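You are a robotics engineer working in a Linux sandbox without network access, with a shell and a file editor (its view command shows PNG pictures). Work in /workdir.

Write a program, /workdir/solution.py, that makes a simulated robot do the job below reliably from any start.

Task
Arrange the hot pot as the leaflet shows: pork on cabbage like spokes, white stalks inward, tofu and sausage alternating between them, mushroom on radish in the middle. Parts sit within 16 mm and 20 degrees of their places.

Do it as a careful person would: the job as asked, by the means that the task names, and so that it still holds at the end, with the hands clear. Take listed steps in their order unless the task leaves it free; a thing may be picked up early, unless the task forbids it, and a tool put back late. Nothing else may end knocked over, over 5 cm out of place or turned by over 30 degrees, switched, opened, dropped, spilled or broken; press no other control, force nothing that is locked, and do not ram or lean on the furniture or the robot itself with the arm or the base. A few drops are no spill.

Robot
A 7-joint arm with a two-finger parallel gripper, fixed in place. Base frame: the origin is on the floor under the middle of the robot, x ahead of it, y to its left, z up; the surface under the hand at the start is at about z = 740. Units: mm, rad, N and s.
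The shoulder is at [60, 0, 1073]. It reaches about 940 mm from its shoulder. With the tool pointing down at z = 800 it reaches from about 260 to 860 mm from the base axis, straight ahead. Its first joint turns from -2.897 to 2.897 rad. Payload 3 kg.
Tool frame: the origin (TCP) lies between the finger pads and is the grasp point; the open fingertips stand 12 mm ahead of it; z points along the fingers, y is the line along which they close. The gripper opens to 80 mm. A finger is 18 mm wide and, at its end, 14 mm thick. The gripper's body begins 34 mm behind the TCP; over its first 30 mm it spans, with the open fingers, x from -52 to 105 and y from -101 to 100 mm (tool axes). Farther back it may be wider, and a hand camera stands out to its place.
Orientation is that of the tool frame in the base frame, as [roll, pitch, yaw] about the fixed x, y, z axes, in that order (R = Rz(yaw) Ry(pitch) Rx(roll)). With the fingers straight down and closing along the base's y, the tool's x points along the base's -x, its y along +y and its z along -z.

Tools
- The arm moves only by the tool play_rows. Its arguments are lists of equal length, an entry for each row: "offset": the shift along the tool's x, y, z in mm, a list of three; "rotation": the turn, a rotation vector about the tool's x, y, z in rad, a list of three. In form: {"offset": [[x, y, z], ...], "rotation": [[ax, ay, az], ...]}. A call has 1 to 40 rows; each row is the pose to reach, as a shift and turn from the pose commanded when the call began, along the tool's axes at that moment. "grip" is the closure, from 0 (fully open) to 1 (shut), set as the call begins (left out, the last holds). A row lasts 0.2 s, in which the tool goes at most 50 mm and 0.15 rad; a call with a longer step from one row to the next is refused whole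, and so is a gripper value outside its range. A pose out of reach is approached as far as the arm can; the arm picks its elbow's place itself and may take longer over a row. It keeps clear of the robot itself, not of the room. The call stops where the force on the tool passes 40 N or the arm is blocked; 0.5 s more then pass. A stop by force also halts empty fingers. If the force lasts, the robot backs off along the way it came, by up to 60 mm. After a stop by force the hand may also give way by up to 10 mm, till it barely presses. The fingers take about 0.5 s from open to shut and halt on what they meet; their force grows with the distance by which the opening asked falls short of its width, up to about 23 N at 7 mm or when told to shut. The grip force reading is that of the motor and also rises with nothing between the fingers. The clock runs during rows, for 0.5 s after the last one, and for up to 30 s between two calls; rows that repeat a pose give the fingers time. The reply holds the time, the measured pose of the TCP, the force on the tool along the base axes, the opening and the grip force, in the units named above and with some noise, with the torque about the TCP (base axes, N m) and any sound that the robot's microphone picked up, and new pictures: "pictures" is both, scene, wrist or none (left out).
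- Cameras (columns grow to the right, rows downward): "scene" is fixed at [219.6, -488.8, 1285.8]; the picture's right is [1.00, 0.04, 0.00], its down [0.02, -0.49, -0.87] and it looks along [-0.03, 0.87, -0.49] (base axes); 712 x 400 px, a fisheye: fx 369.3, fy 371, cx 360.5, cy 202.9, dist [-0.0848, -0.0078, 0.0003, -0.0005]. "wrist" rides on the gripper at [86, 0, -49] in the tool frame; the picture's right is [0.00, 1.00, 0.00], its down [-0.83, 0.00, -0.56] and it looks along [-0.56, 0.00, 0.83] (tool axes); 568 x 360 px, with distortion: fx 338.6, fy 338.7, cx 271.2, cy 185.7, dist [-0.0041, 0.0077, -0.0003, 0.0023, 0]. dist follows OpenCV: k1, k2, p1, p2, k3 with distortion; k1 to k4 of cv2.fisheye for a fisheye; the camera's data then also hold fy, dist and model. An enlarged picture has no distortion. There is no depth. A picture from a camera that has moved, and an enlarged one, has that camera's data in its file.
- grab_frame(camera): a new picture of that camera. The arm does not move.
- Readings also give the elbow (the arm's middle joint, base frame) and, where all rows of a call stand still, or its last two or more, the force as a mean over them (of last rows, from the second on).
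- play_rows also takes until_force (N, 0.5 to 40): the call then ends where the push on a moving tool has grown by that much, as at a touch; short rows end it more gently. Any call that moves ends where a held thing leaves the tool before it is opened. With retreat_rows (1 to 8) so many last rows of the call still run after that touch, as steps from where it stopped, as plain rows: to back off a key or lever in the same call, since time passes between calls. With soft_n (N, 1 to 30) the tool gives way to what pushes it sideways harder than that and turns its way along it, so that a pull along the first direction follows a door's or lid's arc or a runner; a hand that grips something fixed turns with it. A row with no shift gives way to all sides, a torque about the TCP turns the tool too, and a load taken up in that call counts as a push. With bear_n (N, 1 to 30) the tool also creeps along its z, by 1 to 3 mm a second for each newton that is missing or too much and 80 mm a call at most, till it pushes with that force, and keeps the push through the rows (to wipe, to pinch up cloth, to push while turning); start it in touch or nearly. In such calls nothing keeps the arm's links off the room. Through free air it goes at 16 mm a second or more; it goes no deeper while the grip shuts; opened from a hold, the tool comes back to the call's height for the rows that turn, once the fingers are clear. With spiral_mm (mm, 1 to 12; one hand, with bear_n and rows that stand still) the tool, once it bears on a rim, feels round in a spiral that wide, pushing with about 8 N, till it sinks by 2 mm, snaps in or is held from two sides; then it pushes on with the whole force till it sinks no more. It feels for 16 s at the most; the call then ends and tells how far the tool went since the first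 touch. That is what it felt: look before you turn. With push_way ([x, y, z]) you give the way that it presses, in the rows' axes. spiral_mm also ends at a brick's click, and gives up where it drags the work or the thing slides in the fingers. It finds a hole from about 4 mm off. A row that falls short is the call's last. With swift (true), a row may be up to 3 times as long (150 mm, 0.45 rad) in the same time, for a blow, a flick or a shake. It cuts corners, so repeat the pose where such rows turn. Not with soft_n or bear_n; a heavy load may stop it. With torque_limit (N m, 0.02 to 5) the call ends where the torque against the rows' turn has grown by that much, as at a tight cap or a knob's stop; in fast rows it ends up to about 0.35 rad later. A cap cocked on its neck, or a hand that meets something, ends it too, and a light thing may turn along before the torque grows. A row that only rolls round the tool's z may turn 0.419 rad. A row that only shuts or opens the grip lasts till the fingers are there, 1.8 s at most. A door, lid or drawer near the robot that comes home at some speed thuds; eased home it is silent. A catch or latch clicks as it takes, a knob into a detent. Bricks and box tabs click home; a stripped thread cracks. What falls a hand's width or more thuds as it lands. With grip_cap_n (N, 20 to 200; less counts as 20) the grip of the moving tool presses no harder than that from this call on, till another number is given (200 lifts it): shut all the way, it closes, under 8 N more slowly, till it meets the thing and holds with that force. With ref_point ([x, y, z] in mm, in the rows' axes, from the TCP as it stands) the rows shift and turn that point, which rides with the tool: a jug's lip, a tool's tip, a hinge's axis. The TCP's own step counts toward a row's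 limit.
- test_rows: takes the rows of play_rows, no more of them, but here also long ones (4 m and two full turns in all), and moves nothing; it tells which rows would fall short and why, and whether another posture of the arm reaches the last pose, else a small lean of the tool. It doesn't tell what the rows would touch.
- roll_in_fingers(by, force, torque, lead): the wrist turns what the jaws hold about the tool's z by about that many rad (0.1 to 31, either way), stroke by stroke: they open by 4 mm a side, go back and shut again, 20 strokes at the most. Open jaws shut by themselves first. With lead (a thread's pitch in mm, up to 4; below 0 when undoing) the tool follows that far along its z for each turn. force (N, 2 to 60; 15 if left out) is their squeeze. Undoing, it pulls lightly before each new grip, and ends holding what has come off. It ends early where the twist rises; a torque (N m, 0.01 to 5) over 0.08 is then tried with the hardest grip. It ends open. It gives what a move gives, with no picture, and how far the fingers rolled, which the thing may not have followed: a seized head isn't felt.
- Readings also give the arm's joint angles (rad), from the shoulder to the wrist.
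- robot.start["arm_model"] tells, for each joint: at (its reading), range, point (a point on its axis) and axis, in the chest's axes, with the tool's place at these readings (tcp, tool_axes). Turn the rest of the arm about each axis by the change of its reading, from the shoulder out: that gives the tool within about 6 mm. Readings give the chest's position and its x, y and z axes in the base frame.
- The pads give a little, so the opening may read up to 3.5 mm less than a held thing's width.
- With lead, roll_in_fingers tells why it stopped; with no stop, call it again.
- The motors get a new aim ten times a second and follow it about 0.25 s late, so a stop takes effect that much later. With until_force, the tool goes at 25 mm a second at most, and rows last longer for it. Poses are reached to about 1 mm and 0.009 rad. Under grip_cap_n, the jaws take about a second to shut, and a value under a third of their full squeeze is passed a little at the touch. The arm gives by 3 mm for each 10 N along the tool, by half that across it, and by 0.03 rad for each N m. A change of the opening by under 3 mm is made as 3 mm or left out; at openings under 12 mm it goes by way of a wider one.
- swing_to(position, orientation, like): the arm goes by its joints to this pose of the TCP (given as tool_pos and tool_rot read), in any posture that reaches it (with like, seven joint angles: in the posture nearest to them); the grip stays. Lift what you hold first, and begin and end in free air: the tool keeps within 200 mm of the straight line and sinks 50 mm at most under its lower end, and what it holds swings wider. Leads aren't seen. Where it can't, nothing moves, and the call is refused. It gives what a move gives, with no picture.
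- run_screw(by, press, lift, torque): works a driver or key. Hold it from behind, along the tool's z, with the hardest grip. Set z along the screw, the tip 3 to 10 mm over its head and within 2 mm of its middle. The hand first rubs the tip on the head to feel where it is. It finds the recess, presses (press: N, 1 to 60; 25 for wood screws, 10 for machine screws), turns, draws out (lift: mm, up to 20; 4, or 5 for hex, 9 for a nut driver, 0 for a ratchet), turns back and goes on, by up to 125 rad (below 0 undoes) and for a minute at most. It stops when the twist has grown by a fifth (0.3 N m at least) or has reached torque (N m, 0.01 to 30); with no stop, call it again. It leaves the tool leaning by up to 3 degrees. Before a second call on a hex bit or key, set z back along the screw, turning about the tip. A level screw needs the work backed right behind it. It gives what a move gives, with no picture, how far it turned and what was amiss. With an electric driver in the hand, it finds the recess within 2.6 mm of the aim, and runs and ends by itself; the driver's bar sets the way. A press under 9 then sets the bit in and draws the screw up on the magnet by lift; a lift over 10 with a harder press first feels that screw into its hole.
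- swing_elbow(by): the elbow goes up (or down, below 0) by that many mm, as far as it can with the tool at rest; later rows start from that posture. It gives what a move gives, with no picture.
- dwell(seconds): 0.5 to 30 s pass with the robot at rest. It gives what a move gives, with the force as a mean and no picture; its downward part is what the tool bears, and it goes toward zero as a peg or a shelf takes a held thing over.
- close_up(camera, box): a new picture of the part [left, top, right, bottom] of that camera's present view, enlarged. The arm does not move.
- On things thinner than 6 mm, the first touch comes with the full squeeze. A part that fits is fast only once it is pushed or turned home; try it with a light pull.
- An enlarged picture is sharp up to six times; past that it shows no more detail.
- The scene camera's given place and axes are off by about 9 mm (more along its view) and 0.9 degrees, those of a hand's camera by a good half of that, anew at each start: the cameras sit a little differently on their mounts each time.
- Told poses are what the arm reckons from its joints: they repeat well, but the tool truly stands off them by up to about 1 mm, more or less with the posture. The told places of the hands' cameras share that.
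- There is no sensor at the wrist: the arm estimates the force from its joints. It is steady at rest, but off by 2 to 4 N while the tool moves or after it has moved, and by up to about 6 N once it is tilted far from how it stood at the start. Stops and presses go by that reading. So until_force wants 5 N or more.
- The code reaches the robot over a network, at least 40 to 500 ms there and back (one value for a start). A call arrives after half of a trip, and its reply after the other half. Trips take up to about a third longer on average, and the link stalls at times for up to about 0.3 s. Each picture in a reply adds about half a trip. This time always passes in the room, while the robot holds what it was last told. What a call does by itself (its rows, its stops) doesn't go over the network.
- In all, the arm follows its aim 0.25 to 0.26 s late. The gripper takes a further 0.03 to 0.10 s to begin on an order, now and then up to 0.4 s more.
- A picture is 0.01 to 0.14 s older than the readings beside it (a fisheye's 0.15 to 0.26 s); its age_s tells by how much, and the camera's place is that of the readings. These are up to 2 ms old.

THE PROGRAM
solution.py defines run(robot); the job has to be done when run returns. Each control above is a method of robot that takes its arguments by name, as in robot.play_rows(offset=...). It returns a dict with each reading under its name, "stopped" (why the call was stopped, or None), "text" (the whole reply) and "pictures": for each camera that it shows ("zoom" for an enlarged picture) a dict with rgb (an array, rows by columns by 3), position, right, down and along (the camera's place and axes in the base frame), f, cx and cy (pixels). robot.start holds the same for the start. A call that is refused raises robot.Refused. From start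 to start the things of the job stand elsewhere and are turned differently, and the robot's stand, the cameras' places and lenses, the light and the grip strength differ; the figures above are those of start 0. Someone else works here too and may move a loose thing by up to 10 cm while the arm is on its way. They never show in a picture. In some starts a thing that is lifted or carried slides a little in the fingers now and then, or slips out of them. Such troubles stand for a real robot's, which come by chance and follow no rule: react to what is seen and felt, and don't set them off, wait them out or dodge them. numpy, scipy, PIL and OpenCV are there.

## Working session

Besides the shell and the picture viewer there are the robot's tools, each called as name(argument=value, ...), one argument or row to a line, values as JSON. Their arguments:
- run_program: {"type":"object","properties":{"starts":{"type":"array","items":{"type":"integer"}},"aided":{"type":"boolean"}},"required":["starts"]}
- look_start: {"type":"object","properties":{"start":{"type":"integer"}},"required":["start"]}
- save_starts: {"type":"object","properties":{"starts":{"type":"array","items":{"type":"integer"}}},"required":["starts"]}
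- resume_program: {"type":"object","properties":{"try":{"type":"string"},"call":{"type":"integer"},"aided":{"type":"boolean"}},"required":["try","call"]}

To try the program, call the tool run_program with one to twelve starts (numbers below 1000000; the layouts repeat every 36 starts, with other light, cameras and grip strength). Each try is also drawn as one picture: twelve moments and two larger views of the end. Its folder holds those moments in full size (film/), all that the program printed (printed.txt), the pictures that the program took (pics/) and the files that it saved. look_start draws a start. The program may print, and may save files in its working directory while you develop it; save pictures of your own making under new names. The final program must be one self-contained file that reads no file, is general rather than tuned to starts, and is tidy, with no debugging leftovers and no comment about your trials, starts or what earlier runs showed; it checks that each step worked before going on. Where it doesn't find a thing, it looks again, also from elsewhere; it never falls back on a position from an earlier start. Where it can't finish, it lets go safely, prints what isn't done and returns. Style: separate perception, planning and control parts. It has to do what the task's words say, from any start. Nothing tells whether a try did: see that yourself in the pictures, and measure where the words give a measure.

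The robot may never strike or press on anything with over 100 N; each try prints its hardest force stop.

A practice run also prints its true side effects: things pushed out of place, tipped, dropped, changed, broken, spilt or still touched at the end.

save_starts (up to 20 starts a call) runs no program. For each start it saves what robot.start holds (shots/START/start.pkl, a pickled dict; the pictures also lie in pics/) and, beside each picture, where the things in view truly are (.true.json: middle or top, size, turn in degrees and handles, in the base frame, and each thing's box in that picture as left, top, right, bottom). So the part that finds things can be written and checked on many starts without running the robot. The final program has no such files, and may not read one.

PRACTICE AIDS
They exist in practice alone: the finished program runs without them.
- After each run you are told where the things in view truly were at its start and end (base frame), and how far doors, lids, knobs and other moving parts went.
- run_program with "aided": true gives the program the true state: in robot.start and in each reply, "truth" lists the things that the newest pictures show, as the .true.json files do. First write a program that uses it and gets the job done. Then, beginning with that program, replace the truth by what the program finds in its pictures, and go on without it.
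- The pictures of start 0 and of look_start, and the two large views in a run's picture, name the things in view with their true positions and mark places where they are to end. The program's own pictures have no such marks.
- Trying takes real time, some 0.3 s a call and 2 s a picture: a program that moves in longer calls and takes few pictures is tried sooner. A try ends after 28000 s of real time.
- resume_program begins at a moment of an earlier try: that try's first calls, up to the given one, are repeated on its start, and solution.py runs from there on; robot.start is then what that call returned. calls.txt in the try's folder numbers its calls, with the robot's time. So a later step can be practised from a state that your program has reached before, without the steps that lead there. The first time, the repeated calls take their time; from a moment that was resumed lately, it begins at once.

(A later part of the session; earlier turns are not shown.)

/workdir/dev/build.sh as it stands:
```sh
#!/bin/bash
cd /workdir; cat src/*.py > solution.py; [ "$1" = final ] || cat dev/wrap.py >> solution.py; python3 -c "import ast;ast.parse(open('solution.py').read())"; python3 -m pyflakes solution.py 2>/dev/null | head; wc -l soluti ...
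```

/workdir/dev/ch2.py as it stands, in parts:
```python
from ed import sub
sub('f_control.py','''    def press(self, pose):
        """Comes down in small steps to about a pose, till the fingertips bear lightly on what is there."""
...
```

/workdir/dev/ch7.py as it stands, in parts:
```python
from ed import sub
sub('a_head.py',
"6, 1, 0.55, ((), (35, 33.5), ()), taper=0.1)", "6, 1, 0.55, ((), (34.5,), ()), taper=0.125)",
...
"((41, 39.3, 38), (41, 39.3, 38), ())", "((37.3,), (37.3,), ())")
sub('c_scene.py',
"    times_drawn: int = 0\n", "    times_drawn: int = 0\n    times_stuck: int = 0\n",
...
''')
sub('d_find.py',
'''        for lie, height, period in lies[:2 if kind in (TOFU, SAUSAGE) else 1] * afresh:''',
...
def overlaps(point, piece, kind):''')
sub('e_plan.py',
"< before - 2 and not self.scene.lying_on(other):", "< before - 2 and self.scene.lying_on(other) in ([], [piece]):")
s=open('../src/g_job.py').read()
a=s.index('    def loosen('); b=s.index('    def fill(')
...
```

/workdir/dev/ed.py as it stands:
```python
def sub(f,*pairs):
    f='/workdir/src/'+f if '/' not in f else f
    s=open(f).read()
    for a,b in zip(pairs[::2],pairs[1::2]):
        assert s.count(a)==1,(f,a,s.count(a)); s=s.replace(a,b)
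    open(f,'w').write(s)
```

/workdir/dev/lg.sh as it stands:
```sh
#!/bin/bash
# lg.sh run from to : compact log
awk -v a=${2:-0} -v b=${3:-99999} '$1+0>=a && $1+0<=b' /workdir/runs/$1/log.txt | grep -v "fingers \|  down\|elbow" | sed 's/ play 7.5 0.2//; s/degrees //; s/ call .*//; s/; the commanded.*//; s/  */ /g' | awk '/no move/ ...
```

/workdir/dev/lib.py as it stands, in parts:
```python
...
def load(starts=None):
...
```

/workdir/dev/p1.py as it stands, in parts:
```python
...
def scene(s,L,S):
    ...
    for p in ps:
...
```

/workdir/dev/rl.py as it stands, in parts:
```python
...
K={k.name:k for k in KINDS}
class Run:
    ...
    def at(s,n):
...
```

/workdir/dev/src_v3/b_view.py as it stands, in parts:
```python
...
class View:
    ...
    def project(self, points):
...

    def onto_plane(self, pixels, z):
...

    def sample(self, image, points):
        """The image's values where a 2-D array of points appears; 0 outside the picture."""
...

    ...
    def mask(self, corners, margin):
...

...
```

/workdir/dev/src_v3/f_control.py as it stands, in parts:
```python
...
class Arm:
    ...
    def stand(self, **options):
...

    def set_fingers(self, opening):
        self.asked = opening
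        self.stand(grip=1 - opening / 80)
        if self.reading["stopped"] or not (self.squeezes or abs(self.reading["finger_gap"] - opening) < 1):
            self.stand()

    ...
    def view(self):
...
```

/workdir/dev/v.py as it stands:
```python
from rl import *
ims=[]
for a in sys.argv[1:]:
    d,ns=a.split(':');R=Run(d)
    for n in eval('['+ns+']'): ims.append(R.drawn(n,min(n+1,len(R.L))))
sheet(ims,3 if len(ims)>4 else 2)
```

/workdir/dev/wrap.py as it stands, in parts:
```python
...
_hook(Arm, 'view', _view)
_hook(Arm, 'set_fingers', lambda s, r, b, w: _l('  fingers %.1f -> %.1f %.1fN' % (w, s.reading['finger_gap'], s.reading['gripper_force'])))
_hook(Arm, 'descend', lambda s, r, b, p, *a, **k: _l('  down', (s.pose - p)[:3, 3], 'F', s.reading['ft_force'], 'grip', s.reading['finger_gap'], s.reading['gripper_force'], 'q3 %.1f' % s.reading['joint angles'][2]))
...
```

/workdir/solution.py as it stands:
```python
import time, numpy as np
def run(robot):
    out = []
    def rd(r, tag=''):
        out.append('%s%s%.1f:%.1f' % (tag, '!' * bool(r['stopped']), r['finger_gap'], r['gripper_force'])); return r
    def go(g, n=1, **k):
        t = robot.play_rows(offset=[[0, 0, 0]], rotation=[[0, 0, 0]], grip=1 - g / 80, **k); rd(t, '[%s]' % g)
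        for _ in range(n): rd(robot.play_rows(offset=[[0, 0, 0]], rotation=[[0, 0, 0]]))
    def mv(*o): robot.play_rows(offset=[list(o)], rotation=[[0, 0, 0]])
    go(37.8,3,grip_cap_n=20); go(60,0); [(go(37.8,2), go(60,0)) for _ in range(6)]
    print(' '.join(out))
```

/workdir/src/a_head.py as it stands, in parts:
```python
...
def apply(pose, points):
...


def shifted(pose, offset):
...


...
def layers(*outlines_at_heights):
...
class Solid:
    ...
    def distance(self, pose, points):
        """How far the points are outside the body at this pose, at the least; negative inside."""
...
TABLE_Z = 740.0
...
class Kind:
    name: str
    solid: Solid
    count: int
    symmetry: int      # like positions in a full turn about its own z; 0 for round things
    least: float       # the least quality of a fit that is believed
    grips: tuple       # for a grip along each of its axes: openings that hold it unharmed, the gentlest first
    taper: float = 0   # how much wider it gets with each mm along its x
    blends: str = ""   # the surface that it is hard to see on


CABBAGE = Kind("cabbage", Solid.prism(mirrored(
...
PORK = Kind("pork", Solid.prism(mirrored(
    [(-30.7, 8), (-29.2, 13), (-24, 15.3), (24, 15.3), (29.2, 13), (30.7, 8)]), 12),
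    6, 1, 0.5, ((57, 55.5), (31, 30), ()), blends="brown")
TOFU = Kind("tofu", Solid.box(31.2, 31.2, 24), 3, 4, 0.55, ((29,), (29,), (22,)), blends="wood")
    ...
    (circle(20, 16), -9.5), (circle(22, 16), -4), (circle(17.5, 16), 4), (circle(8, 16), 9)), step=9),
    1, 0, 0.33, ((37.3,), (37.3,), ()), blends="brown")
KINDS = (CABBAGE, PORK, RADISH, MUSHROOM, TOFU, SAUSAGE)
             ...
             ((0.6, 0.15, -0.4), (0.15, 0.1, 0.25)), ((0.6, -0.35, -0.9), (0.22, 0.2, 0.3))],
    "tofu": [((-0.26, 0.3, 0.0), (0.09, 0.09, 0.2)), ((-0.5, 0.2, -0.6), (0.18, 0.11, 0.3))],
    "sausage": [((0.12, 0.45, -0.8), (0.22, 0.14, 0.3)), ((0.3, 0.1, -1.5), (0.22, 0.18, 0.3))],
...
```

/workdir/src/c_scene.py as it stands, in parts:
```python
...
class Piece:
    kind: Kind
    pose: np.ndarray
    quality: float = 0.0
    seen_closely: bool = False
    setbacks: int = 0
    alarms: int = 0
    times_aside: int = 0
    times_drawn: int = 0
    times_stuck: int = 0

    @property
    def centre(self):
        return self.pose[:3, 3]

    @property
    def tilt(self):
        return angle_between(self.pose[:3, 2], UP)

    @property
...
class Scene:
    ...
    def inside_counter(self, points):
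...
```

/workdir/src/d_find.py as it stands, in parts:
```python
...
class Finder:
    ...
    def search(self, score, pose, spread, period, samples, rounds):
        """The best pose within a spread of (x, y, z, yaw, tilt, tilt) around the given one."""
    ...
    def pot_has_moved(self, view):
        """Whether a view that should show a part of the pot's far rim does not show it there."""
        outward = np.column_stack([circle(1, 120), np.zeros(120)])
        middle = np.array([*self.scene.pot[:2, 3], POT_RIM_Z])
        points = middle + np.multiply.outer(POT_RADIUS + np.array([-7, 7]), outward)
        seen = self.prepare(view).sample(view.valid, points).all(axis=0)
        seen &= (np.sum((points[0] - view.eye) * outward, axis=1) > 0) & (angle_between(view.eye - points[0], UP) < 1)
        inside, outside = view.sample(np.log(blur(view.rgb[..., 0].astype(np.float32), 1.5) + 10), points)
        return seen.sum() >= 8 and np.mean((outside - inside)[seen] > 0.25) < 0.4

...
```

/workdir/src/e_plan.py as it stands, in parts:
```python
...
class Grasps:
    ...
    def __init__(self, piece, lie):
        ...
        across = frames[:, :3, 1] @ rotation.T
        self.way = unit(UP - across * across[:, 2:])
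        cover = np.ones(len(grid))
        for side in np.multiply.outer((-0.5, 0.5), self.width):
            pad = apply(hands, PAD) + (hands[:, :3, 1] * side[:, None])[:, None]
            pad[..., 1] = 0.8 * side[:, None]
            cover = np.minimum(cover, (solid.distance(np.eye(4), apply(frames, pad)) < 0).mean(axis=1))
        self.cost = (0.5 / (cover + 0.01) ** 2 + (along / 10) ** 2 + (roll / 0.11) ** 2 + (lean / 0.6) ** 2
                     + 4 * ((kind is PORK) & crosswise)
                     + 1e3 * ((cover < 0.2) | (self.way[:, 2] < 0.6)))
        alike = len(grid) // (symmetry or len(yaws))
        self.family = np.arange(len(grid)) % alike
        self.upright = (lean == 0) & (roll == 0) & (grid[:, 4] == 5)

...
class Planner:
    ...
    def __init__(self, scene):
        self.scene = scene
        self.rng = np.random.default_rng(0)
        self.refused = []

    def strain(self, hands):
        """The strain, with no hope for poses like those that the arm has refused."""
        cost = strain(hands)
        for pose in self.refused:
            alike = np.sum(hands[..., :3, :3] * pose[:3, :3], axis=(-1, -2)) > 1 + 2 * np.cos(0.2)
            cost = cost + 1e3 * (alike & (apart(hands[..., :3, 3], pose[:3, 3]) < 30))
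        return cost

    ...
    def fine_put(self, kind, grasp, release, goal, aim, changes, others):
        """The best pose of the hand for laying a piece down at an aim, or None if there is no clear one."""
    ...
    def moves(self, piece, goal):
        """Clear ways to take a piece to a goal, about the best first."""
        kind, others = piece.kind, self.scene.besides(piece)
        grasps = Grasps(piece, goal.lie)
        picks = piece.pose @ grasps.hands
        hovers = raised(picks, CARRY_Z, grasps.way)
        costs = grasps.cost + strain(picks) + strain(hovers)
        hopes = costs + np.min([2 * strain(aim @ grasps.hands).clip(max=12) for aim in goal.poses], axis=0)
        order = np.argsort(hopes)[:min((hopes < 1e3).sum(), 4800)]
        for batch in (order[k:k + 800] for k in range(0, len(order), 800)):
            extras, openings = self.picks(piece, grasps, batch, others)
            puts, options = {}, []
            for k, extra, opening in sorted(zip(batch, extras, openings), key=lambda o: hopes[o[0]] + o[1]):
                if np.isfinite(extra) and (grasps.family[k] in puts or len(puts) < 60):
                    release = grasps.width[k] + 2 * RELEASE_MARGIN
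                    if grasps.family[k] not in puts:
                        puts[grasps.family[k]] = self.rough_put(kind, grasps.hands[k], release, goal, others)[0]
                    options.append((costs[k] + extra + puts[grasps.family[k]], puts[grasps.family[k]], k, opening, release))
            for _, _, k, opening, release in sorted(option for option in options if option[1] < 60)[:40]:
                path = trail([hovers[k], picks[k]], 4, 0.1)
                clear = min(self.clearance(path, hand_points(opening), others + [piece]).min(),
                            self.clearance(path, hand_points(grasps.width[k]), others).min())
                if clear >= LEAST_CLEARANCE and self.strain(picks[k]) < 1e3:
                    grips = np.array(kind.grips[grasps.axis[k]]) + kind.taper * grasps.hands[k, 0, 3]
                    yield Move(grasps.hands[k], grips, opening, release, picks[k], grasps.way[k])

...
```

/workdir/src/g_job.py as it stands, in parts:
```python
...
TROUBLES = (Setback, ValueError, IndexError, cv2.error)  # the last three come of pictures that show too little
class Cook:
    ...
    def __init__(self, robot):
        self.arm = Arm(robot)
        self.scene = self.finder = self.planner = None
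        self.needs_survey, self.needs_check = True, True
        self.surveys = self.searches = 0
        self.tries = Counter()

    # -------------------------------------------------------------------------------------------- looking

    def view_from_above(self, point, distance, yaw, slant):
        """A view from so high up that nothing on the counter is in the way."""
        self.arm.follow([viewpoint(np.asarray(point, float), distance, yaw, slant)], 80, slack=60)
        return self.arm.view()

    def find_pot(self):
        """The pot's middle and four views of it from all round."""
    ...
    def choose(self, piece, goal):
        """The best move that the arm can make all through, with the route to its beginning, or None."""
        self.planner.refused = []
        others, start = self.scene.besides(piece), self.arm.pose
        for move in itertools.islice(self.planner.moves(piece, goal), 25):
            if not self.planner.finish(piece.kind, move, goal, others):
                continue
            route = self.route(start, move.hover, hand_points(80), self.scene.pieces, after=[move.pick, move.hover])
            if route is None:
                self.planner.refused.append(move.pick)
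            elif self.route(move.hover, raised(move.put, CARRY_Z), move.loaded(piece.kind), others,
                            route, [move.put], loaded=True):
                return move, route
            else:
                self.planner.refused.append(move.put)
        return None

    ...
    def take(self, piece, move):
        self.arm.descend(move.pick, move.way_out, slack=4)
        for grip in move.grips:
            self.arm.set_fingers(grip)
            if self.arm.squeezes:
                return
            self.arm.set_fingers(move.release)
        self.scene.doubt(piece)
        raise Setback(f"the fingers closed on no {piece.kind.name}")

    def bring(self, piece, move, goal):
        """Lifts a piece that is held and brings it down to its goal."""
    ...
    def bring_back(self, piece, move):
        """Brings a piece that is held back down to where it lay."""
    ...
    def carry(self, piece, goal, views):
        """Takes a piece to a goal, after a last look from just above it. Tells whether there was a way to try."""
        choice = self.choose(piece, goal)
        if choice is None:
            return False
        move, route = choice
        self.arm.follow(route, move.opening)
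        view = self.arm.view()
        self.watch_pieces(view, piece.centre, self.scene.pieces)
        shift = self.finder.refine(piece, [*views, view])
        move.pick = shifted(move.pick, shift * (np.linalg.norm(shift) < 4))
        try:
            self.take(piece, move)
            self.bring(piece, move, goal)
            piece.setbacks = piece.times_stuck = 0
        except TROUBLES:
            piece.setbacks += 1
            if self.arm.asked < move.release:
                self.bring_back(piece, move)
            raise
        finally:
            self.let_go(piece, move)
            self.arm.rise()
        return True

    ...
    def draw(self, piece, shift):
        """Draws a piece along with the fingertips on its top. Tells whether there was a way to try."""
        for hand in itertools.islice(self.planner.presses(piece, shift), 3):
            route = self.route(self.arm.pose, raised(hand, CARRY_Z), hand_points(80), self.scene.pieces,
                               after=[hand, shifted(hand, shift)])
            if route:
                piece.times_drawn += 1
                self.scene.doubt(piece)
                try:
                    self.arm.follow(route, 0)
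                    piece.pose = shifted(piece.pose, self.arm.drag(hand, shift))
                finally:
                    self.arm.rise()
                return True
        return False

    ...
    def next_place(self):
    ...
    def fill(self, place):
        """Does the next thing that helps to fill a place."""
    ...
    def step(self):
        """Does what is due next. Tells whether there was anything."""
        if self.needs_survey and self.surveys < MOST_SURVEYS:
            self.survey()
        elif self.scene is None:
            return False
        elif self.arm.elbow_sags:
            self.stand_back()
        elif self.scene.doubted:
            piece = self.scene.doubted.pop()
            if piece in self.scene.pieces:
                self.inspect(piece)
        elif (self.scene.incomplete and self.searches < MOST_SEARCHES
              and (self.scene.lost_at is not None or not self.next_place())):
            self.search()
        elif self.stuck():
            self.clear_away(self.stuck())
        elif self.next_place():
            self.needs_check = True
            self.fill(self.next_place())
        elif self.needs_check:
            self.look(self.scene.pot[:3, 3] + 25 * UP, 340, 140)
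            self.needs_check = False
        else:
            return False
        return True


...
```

```bash
cd /workdir; W=160 dev/lg.sh 023_start42 960 1170; echo; awk '$1>=582 && $1<=640' runs/023_start43/log.txt | cut -c1-160; echo; awk '$1>=1220 && $1<=1480' runs/023_start54/log.txt | cut -c1-160
```

```text
 984.9 look [111, 112] *tof(341,-242,758 y91 t0 q0.73)d2
 984.9 FILL tofu at 30 try 0
 997.1 look [113, 114] *tof(498,-720,756 y4 t89 q0.61)d1
   nomove x1
1002.9 FILL tofu at 30 try 1
1011.3 look [115, 116] *tof(498,-720,756 y4 t89 q0.56)d0
   nomove x2
1011.3 move ASIDE g [ 0. 9.3 -5.2] op 47 lean 31/29 tw 1.9/0.5 to [467.9 126.1 768.8] r 838
1036.5 IN HAND 118 [-5.4 0.1 -3.4] 7.0
1063.0 look [119, 120] *tof(468,112,769 y1 t90 q1.02)d14
1063.0 FILL tofu at 30 try 2
1071.9 look [121, 122] *tof(467,112,768 y0 t91 q1.01)d1
1071.9 move g [ 0. 2.2 11.4] op 47 lean 31/52 tw 0.5/2.0 to [ 502. -334.6 761.6] r 420
1094.7 SETBACK follow the hand ended 42 mm short (None)
1094.7 BRING BACK
1113.8 look [125, 126] *tof(468,111,769 y-2 t89 q0.85)d1
1113.8 FILL tofu at 30 try 3
1121.8 look [127, 128] *tof(467,112,768 y-1 t89 q0.85)d1
1121.8 move g [ 0. 2.2 11.4] op 47 lean 29/52 tw 0.5/2.0 to [ 502.4 -335.2 761.9] r 419
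1158.2 look [131, 132] *tof(502,-334,758 y-64 t0 q0.64)d4
1158.2 FILL mushroom in the middle try 0
1169.8 look [133, 134] *mus(540,178,761 y83 t0 q0.68)d0
1169.8 move g [0. 0. 5.8] op 60 lean 0/0 tw 0.3/-1.8 to [ 450.2 -242.1 774.2] r 512

 582.1 SETBACK follow the hand ended 9 mm short (None)
 583.7 FILL sausage at 330 degrees try 2 call 317 cpu 148
 594.1   look [74, 75] *sau(918,226,750 y163 t0 q0.68)d0
 594.1   move g [ 1.5  0.9 14.6] op 48 lean 45/37 tw 2.3/0.5 to [551.3 221.8 759.1] r 885
 610.4   down [ 1.  -0.9  2.5] F [-0.6, 1.5, -0.1] grip 47.6 0.2 q3 0.3
 612.1   fingers 29.3 -> 30.8 8.6N
 624.6   down [-0.4 -0.4  0.6] F [-0.7, -0.5, 3.3] grip 30.8 8.1 q3 -0.2
 625.6   fingers 38.9 -> 38.8 0.0N
 634.1   look [78, 79] *sau(552,223,756 y75 t0 q0.77)d4
 634.1 FILL tofu at 150 degrees try 0 call 347 cpu 157

1222.2   look [130, 131] *por(362,244,768 y-105 t0 q0.87)d1
1222.2 FILL pork at 0 degrees try 0 call 577 cpu 249
1232.2   look [132, 133] *por(634,-61,758 y-51 t23 q0.68)d1
1232.2   move g [-18.6   0.   10.7] op 46 lean 8/14 tw 1.6/0.9 to [443.6 265.6 769.7] r 569
1243.4   down [-0.5 -0.5 -0.2] F [1.1, 0.0, -0.7] grip 46.0 0.1 q3 0.2
1244.7   fingers 31.0 -> 31.2 0.1N
1245.9   fingers 37.1 -> 37.2 0.1N
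1245.9   STOPPED stopped in row 1: the held thing left the tool; the commanded pose is now the measured one [1.2, 0.0, -0.5]
1248.4   fingers 30.0 -> 29.8 0.4N
1249.7   fingers 37.1 -> 36.8 0.2N
1249.7 SETBACK take the fingers closed on no pork
1260.4   look [135, 136] *por(636,-64,758 y-50 t26 q0.65)d3
1260.4 FILL pork at 0 degrees try 1 call 601 cpu 253
1270.3   look [137, 138] *por(636,-64,759 y-50 t31 q0.67)d1
1270.3   move g [ 8.4 -0.  12.7] op 46 lean 22/11 tw 1.7/1.0 to [443.8 265.1 772.1] r 592
1288.6   down [-0.2  0.6 -0.8] F [1.3, -1.0, -0.9] grip 45.6 0.1 q3 0.2
1289.8   fingers 31.0 -> 30.6 0.0N
1291.1   fingers 37.1 -> 36.6 0.2N
1292.4   fingers 30.0 -> 29.7 0.2N
1293.7   fingers 37.1 -> 36.8 0.1N
1293.7 SETBACK take the fingers closed on no pork
1309.0   look [140, 141] *por(635,-66,758 y-52 t30 q0.68)d2
1309.0 FILL pork at 0 degrees try 2 call 626 cpu 260
1319.1   look [142, 143] *por(635,-66,758 y-51 t30 q0.68)d0
1319.1   move g [ 8.4 -0.3 10.6] op 46 lean 15/12 tw -1.5/-2.2 to [447.3 266.8 772.2] r 590
1336.4   down [-0.   0.4  0.5] F [-0.2, 0.3, -1.4] grip 45.8 0.1 q3 -0.3
1337.5   fingers 31.0 -> 30.9 0.6N
1340.6   IN HAND 145 None 0.0
1342.2   fingers 37.1 -> 36.8 0.1N
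1342.2 SETBACK check_load the pork has slipped out
1350.4   look [146, 147] *por(634,-66,756 y-52 t22 q0.50)d28
1350.4 FILL pork at 0 degrees try 3 call 649 cpu 265
1359.9   look [148, 149] *por(635,-66,757 y-49 t21 q0.58)d1
1359.9   move g [-18.6   0.   10.7] op 46 lean 6/14 tw 1.6/0.9 to [443.6 265.3 769.6] r 569
1376.4   down [-0.1 -0.6  0.3] F [0.1, 1.0, -0.9] grip 45.9 0.0 q3 0.2
1377.6   fingers 31.0 -> 30.9 0.0N
1378.7   fingers 37.1 -> 36.9 0.1N
1380.0   fingers 30.0 -> 30.0 0.5N
1381.2   fingers 37.1 -> 36.9 0.1N
1381.2 SETBACK take the fingers closed on no pork
1392.0   look [151, 152] *por(635,-67,758 y-50 t27 q0.68)d1
1392.0 FILL pork at 0 degrees try 4 call 673 cpu 271
1402.3   look [153, 154] *por(635,-67,758 y-50 t27 q0.67)d0
1402.3   move g [ 8.4 -0.  12.7] op 46 lean 19/11 tw 1.7/1.0 to [443.8 265.1 772.2] r 591
1420.2   down [0.3 0.3 0.4] F [0.5, -0.5, -0.5] grip 45.8 0.0 q3 0.1
1421.3   fingers 31.0 -> 31.0 0.8N
1424.2   IN HAND 156 None 0.1
1425.8   fingers 37.1 -> 36.8 0.1N
1425.8 SETBACK check_load the pork has slipped out
1439.3   look [157, 158] *por(635,-66,757 y-48 t22 q0.61)d24
1439.3 FILL pork at 0 degrees try 5 call 697 cpu 277
1448.8   look [159, 160] *por(636,-66,757 y-50 t25 q0.61)d1
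1448.8   move g [-0.3 -4.6  8.1] op 77 lean 11/12 tw 0.1/-0.6 to [443.4 265.8 772.4] r 580
1462.4   down [-0.2 -0.1  0.1] F [0.0, -0.4, -0.1] grip 76.6 0.0 q3 0.0
1462.4   STOPPED stopped in row 1: the held thing left the tool; the commanded pose is now the measured one [0.5, 0.4, -1.5]
1465.0   fingers 57.0 -> 57.1 1.9N
1477.2   down [ 0.2 -0.   0.6] F [-0.2, 0.2, 0.8] grip 57.1 1.4 q3 -0.0
1478.7   fingers 67.9 -> 68.0 0.1N
```

```bash
cd /workdir; export OMP_NUM_THREADS=1 OPENBLAS_NUM_THREADS=1; python3 - <<'E'
import glob,re
for d in sorted(glob.glob('runs/01[4-9]_*')+glob.glob('runs/023_*')):
    try: L=open(d+'/log.txt').read().split('\n')
    except: continue
    for i,l in enumerate(L):
        if re.search(r'move.* op (46|39) ',l):
            prev=[x for x in L[max(0,i-3):i] if '*por' in x]
            if not prev: continue
            seg=[]
            for x in L[i+1:i+14]:
                if 'look' in x: break
                m=re.search(r'fingers (3[01]\.0|28\S*|29\S*) -> (\S+) (\S+)N',x)
                if m: seg.append('%s>%s:%s'%m.groups())
                if 'left the tool' in x: seg.append('!')
                if 'SETBACK' in x: seg.append(x.split('SETBACK')[1].strip()[-22:])
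            print(d[5:],re.search(r'\*por\S* (\S+ \S+)',prev[-1]).group(1),re.search(r'g (\[.*?\])',l).group(1),*seg)
E
python3 dev/v.py 023_start54:133,134,135,143,144,145
```

```text
014_start1 y-44 t24 [-18.6   0.   10.7] 31.0>31.1:0.8 e pork has slipped out
014_start2 y142 t0 [-18.   0.   9.] 31.0>31.4:1.6
014_start2 y44 t21 [-18.   0.   9.] 31.0>31.2:0.4 29.7>30.0:1.3 !
014_start6 y-174 t20 [-9.6  0.  10.7] 31.0>31.2:0.4 ! 29.7>29.3:1.8
014_start7 y124 t0 [-18.   0.   9.] 31.0>29.2:1.4
016_start0 y94 t0 [-18.   0.   9.] 31.0>31.3:0.8
016_start5 y-27 t0 [-18.   0.   9.] 31.0>31.3:1.0
017_start4 y-7 t0 [-18.   0.   9.] 31.0>31.1:1.4
018_start6 y-172 t21 [-18.   0.   9.] 31.0>31.2:0.0 ! 29.7>29.3:1.9
019_start10 y113 t0 [-18.   0.   9.] 31.0>30.8:0.7 e pork has slipped out
019_start10 y150 t0 [-9.6  0.  10.7] 31.0>31.0:0.6
019_start10 y133 t0 [18.6  0.  10.7] 31.0>30.8:0.3 29.7>28.6:2.4
019_start11 y15 t20 [ 9.6  0.  10.7] ! 31.0>29.4:1.7
019_start12 y47 t0 [-18.   0.   9.] 31.0>31.0:0.9
019_start12 y-167 t29 [-0.  -0.3  9. ] 31.0>31.4:1.6 e pork has slipped out
019_start12 y-170 t33 [ 9.6 -0.3  8.1] 31.0>31.0:0.1 29.7>30.1:0.0 gers closed on no pork
019_start12 y-171 t9 [0. 0. 9.] 31.0>30.7:0.0 29.7>29.4:0.1 gers closed on no pork
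019_start9 y112 t17 [ 9.6 -0.  10.7] ! 31.0>31.0:0.8 e pork has slipped out
023_start42 y-173 t21 [-18.   0.   9.] 31.0>31.4:0.9
023_start43 y125 t0 [-18.   0.   9.] 31.0>31.1:0.7
023_start43 y-70 t3 [-18.   0.   9.] 31.0>30.8:1.1 e pork has slipped out
023_start43 y-63 t0 [-18.   0.   9.] 31.0>30.8:0.3 30.0>30.1:0.6
023_start49 y-84 t0 [-18.   0.   9.] 31.0>31.0:1.1
023_start49 y138 t0 [-18.   0.   9.] 31.0>31.5:0.4 30.0>29.8:2.1 !
023_start51 y128 t18 [-8.4  0.   8.2] 31.0>29.4:1.6
023_start51 y134 t25 [20.2  0.2  7.4] ! 31.0>30.1:1.4
023_start53 y141 t0 [-18.   0.   9.] 31.0>31.2:1.3
023_start54 y-51 t23 [-18.6   0.   10.7] 31.0>31.2:0.1 ! 30.0>29.8:0.4 gers closed on no pork
023_start54 y-50 t31 [ 8.4 -0.  12.7] 31.0>30.6:0.0 30.0>29.7:0.2 gers closed on no pork
023_start54 y-51 t30 [ 8.4 -0.3 10.6] 31.0>30.9:0.6 e pork has slipped out
023_start54 y-49 t21 [-18.6   0.   10.7] 31.0>30.9:0.0 30.0>30.0:0.5 gers closed on no pork
023_start54 y-50 t27 [ 8.4 -0.  12.7] 31.0>31.0:0.8 e pork has slipped out
```

View /workdir/dev/m.png

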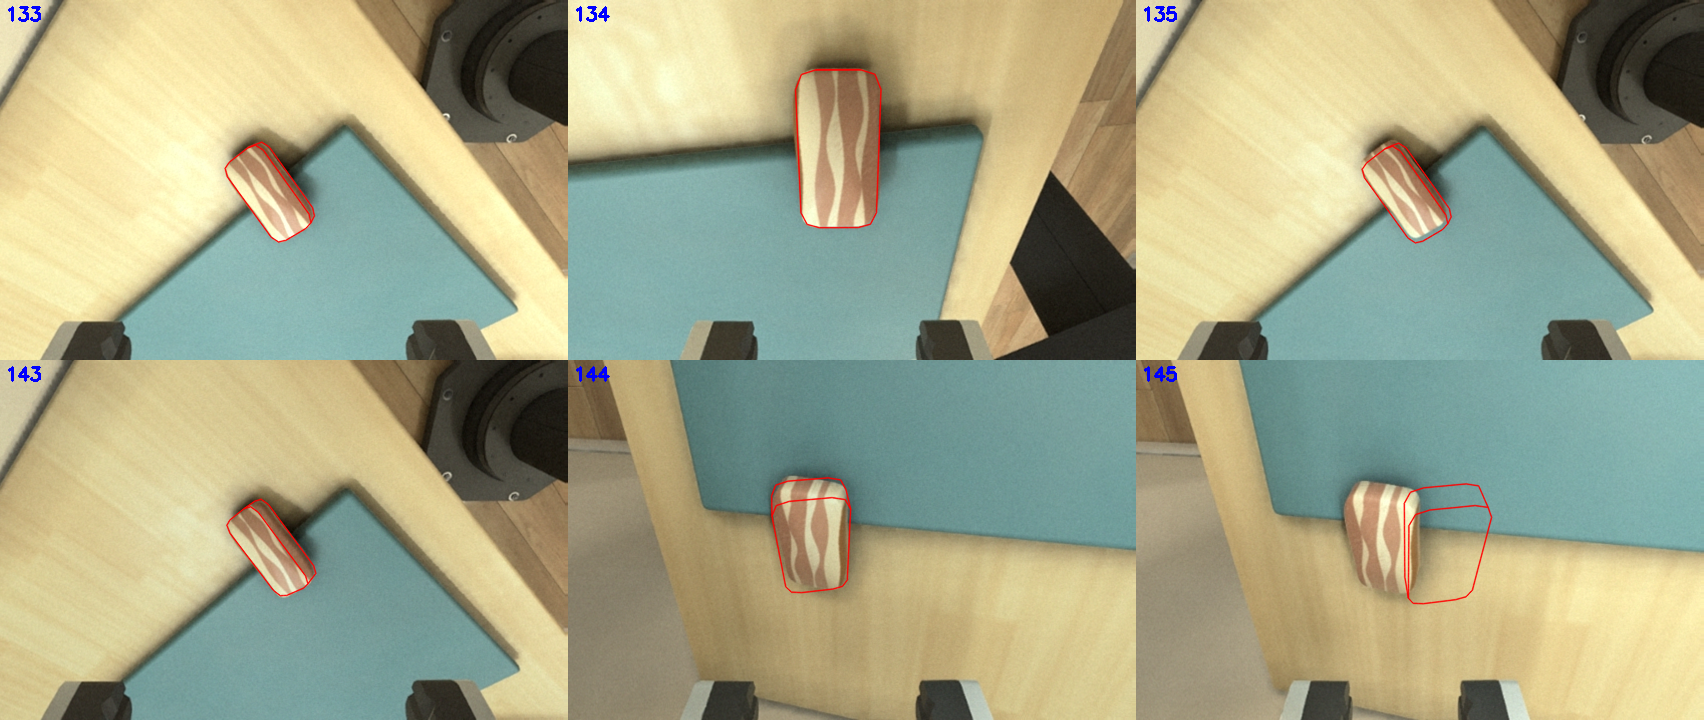

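```bash
cd /workdir; cp -r src dev/src_v4; cd dev; cat ed.py; cat > e1.py <<'E'
from ed import sub
sub('a_head.py', '''    blends: str = ""   # the surface that it is hard to see on
''', '''    blends: str = ""   # the surface that it is hard to see on
    cap: float = 20    # the limit of the grip force; under a limit the jaws close slowly and do not overshoot
''',
'((57, 55.5), (31, 30), ()), blends="brown")', '((57, 55.5), (31, 30), ()), blends="brown", cap=200)',
'((37.3,), (37.3,), ())', '((37.8,), (37.8,), ())',
'''((-0.5, 0.2, -0.6), (0.18, 0.11, 0.3))],''', '''((-0.5, 0.2, -0.6), (0.18, 0.11, 0.3)),
             ((-0.28, 0.54, 0.2), (0.15, 0.09, 0.12))],''')
sub('c_scene.py', '''    times_stuck: int = 0
''', '''    times_stuck: int = 0
    failed_at: tuple = ()  # poses of the hand that did not work out with this piece
''')
sub('d_find.py', '''        """Whether a view that should show a part of the pot's far rim does not show it there."""
''', '''        """Whether a view that should show the pot's far rim against the bare counter does not show it there."""
''',
'''        inside, outside = view.sample(np.log''', '''        behind = layers((view.onto_plane(view.project(points[1]), TABLE_Z), TABLE_Z + 6))
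        seen &= (self.scene.distance(behind, self.scene.pieces) > 5) & (self.scene.inside_counter(behind) > 10)
        inside, outside = view.sample(np.log''')
sub('e_plan.py', '''                     + 4 * ((kind is PORK) & crosswise)
''', '''                     + 7 * (1 + piece.setbacks) * ((kind is PORK) & crosswise)
''',
'''        self.refused = []

    def strain(self, hands):
        """The strain, with no hope for poses like those that the arm has refused."""
        cost = strain(hands)
        for pose in self.refused:
''', '''        self.shunned = []

    def shun(self, pose, penalty=1e3):
        self.shunned.append((pose, penalty))

    def strain(self, hands):
        """The strain, with a penalty for poses like those that have failed or that the arm has refused."""
        cost = strain(hands)
        for pose, penalty in self.shunned:
''',
'cost = cost + 1e3 * (alike &', 'cost = cost + penalty * (alike &',
'costs = grasps.cost + strain(picks) + strain(hovers)', 'costs = grasps.cost + self.strain(picks) + strain(hovers)')
sub('f_control.py', '''    def set_fingers(self, opening):
        self.asked = opening
        self.stand(grip=1 - opening / 80)
''', '''    def set_fingers(self, opening, **options):
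        self.asked = opening
        self.stand(grip=1 - opening / 80, **options)
''')
sub('g_job.py', '''        self.planner.refused = []
''', '''        self.planner.shunned = [(pose, 8) for pose in piece.failed_at]
''',
'self.planner.refused.append(move.pick)', 'self.planner.shun(move.pick)',
'self.planner.refused.append(move.put)', 'self.planner.shun(move.put)',
'''            self.arm.set_fingers(grip)
''', '''            self.arm.set_fingers(grip, grip_cap_n=piece.kind.cap)
''',
'''        try:
            self.take(piece, move)
            self.bring(piece, move, goal)
            piece.setbacks = piece.times_stuck = 0
        except TROUBLES:
            piece.setbacks += 1
            if self.arm.asked < move.release:
                self.bring_back(piece, move)
''', '''        self.needs_check = True
        try:
            self.take(piece, move)
            self.bring(piece, move, goal)
            piece.setbacks, piece.times_stuck, piece.failed_at = 0, 0, ()
        except TROUBLES:
            holding = self.arm.asked < move.release
            piece.setbacks += 1
            piece.failed_at += (move.put if holding else move.pick,)
            if holding:
                self.bring_back(piece, move)
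''',
'''                piece.times_drawn += 1
''', '''                piece.times_drawn += 1
                self.needs_check = True
''',
'''            self.needs_check = True
            self.fill(self.next_place())''', '''            self.fill(self.next_place())''')
E
python3 e1.py; sed -i "s/lambda s, r, b, w: _l('  fingers/lambda s, r, b, w, **k: _l('  fingers/" wrap.py; cd ..; grep -n "move.put = \|move.put is" src/*.py; python3 - <<'E'
import glob,re,pickle,os
for d in sorted(glob.glob('runs/01[1-8]_*')+glob.glob('runs/023_*')):
    if not os.path.exists(d+'/log.txt'): continue
    L=open(d+'/log.txt').read().split('\n')
    for i,l in enumerate(L):
        if 'slipped out' in l:
            nxt=[x for x in L[i+1:i+12] if 'look' in x and re.search(r'[*+][a-z]{3}\(',x)]
            print(d[5:],l.split()[0],l.split()[4],[x for x in L[max(0,i-4):i] if 'SOUND' in x and 0],nxt[0].split(']')[1][:110] if nxt else '')
E
```

```text
def sub(f,*pairs):
    f='/workdir/src/'+f if '/' not in f else f
    s=open(f).read()
    for a,b in zip(pairs[::2],pairs[1::2]):
        assert s.count(a)==1,(f,a,s.count(a)); s=s.replace(a,b)
    open(f,'w').write(s)
src/e_plan.py:355:        move.put = self.fine_put(kind, move.grasp, move.release, goal, aim, changes, others)
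src/e_plan.py:356:        return move.put is not None
011_start3 1113.0 pork []  *por(522,-52,768 y29 t0 q0.85)d56
012_start2 307.6 radish []  *mus(223,769,763 y65 t7 q0.79)d3
012_start2 396.4 tofu []  *tof(681,34,759 y143 t28 q1.00)d1
014_start1 1125.7 pork []  *por(714,15,758 y-48 t0 q0.81)d8
014_start19 224.1 cabbage []  *cab(251,592,760 y43 t0 q1.07)d43
014_start19 778.2 sausage []  *sau(210,467,762 y-8 t0 q0.59)d0
014_start19 914.6 tofu []  *tof(651,218,764 y41 t0 q0.96)d3
014_start2 459.3 sausage []  *sau(758,242,762 y-24 t0 q0.86)d2
014_start8 572.1 cabbage []  +cab(294,-20,748 y-152 t0 q0.80)
014_start8 1293.5 pork []  *por(296,-387,758 y23 t0 q0.85)d2
016_start0 111.7 radish []  *rad(659,-39,755 y-72 t0 q1.01)d2
016_start0 195.1 cabbage []  *cab(554,-79,754 y-92 t0 q1.01)d24
016_start0 234.3 cabbage []  *cab(595,-163,764 y-86 t14 q1.07)d11
016_start0 405.6 cabbage []  *cab(567,-16,754 y96 t0 q0.99)d2
016_start0 480.0 cabbage []  *cab(546,-35,754 y146 t0 q1.03)d1
016_start0 613.7 sausage []  *sau(697,-96,763 y-21 t89 q0.81)d11
016_start4 312.0 cabbage [] 
016_start4 737.2 sausage []  +sau(523,119,763 y-141 t90 q0.82) -sau(579,125,769 y176 t6 q0.67)
016_start4 1516.0 sausage []  *sau(523,42,750 y126 t0 q0.79)d1
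016_start4 1651.3 tofu []  *tof(514,274,774 y-20 t25 q0.78)d17
016_start4 1796.9 mushroom []  *mus(497,234,775 y-28 t6 q0.71)d1
016_start4 1841.8 pork []  *por(539,163,771 y-45 t7 q0.78)d17
016_start5 161.1 radish []  *rad(343,505,755 y-57 t0 q0.96)d4
016_start5 269.2 cabbage []  *cab(309,413,754 y-63 t0 q0.92)d12
016_start5 364.1 cabbage []  *cab(376,373,764 y-45 t18 q0.96)d11
016_start5 520.0 cabbage []  *cab(396,485,754 y36 t0 q1.12)d1
016_start5 621.0 cabbage []  *cab(342,496,754 y77 t0 q1.09)d3
016_start5 779.1 cabbage []  *cab(287,431,754 y-166 t0 q0.98)d1
016_start6 258.8 cabbage []  +cab(509,-171,754 y6 t0 q1.04) -cab(537,-140,755 y27 t0 q1.06)
016_start6 339.3 cabbage []  *cab(347,-78,748 y43 t0 q0.99)d2
016_start6 378.1 cabbage [] 
016_start6 833.4 sausage []  +sau(530,-332,756 y-14 t0 q0.63)
016_start6 1121.0 cabbage []  *cab(497,-163,754 y62 t0 q0.66)d20
016_start6 1361.3 cabbage []  *cab(495,-176,754 y50 t0 q0.83)d3
023_start43 762.1 tofu []  +tof(827,-40,758 y-144 t28 q1.03)
023_start43 1051.4 pork []  *por(682,123,758 y-52 t0 q0.79)d1
023_start43 1175.7 pork []  +por(652,4,758 y-63 t0 q0.84)
023_start53 345.8 cabbage []  *cab(281,549,760 y52 t0 q1.05)d55
023_start54 1342.2 pork []  *por(634,-66,756 y-52 t22 q0.50)d28
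023_start54 1425.8 pork []  *por(635,-66,757 y-48 t22 q0.61)d24
```

```bash
cd /workdir; export OMP_NUM_THREADS=1 OPENBLAS_NUM_THREADS=1; python3 - <<'E'
import glob,pickle,os,collections
first=True
for d in sorted(glob.glob('runs/01[1-9]_*')+glob.glob('runs/023_*')):
    if not os.path.exists(d+'/log.pkl'): continue
    L=pickle.load(open(d+'/log.pkl','rb'))['views']; seen={}
    for n,l in enumerate(L):
        for t in l['truth'] or []:
            if first: print(t); first=False
            tilt=t.get('tilt',t.get('tilt_deg',0))
            nm=t.get('name',t.get('what',''))
            if tilt>120 and any(k in nm for k in ('cabb','pork','tofu','saus','radi','mush')): seen.setdefault(nm,[]).append(n)
    print(d[5:],len(L),{k:(v[0],v[-1],len(v)) for k,v in seen.items()})
E
```

```text
{'name': 'shallow pot', 'centre': [421.0, 356.0, 765.0], 'size': [365.0, 300.0, 51.0], 'yaw': -45.0, 'tilt': 0, 'foot_top_z': [740.0, 791.0]}
011_start1 261 {}
011_start3 176 {}Traceback (most recent call last):
  File "<stdin>", line 5, in <module>
EOFError: Ran out of input
```

```bash
cd /workdir; export OMP_NUM_THREADS=1 OPENBLAS_NUM_THREADS=1; cat > dev/flips.py <<'E'
import glob,pickle,os,sys
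for d in sorted(sum((glob.glob('runs/'+p) for p in sys.argv[1:]),[])):
    try: L=pickle.load(open(d+'/log.pkl','rb'))['views']
    except Exception: continue
    seen={}
    for n,l in enumerate(L):
        for t in l['truth'] or []:
            if t['tilt']>120 and any(k in t['name'] for k in ('cabb','pork','tofu','saus','radi','mush')): seen.setdefault(t['name'],[]).append(n)
    if seen: print(d[5:],len(L),{k:(v[0],v[-1],len(v)) for k,v in seen.items()})
E
python3 dev/flips.py "01[1-9]_*" "023_*"
```

```text
017_start4 127 {'cabbage stack': (39, 126, 88)}
019_start10 583 {'blood sausage slice': (76, 582, 507), 'pork slice': (491, 582, 92)}
```

```bash
cd /workdir; export OMP_NUM_THREADS=1 OPENBLAS_NUM_THREADS=1; cd dev; python3 - <<'E'
from ed import sub
sub('e_plan.py','''        move.put = self.fine_put(kind, move.grasp, move.release, goal, aim, changes, others)
        return move.put is not None
''','''        put = self.fine_put(kind, move.grasp, move.release, goal, aim, changes, others)
        if put is not None:
            move.put = put
        return put is not None
''')
E
cd ..; cat > dev/pm2.py <<'E'
from rl import *
from multiprocessing import Pool
def one(d):
    R=Run(os.path.basename(d)); pot=R.S.pot.copy(); rg=np.random.default_rng(0); fa=[]; hit=[0,0,0,0]
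    for n,l in enumerate(R.L):
        if l['by'] not in ('look','check_load') or n>200: continue
        v=R.view(n); R.at(n); v.shares={}; v.mask(apply(R.S.leaflet, LEAFLET.corners), 2)
        if l['by']=='check_load':
            kind,grasp,put=l['move']; v.mask(apply(v.tool @ np.linalg.inv(grasp), K[kind].solid.corners), 10)
        R.S.pot=pot
        if R.F.pot_has_moved(v): fa.append(n)
        a=rg.uniform(0,6.3); R.S.pot=shifted(pot,40*np.array([np.cos(a),np.sin(a),0])); k=2*(l['by']=='look'); hit[k]+=R.F.pot_has_moved(v); hit[k+1]+=1
    return os.path.basename(d),fa,hit
for r in Pool(2).map(one,sorted(glob.glob('/workdir/runs/023_*')),1): print(*r)
E
time python3 dev/pm2.py
```

```text
023_start39 [] [np.int64(5), 22, np.int64(35), 94]
023_start42 [] [np.int64(5), 22, np.int64(49), 120]
023_start43 [] [np.int64(6), 27, np.int64(58), 128]
023_start49 [] [np.int64(4), 22, np.int64(39), 84]
023_start50 [] [np.int64(5), 20, np.int64(73), 122]
023_start51 [] [np.int64(9), 23, np.int64(43), 100]
023_start52 [] [np.int64(4), 22, np.int64(66), 120]
023_start53 [] [np.int64(5), 21, np.int64(91), 148]
023_start54 [] [np.int64(6), 23, np.int64(39), 108]
023_start55 [] [np.int64(8), 16, np.int64(24), 80]
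023_start56 [] [np.int64(6), 20, np.int64(32), 82]
023_start57 [] [np.int64(6), 20, np.int64(32), 88]
real	0m17.956s
user	0m31.883s
sys	0m1.508s
```

```bash
cd /workdir; dev/build.sh
```

```text
2050 solution.py
```

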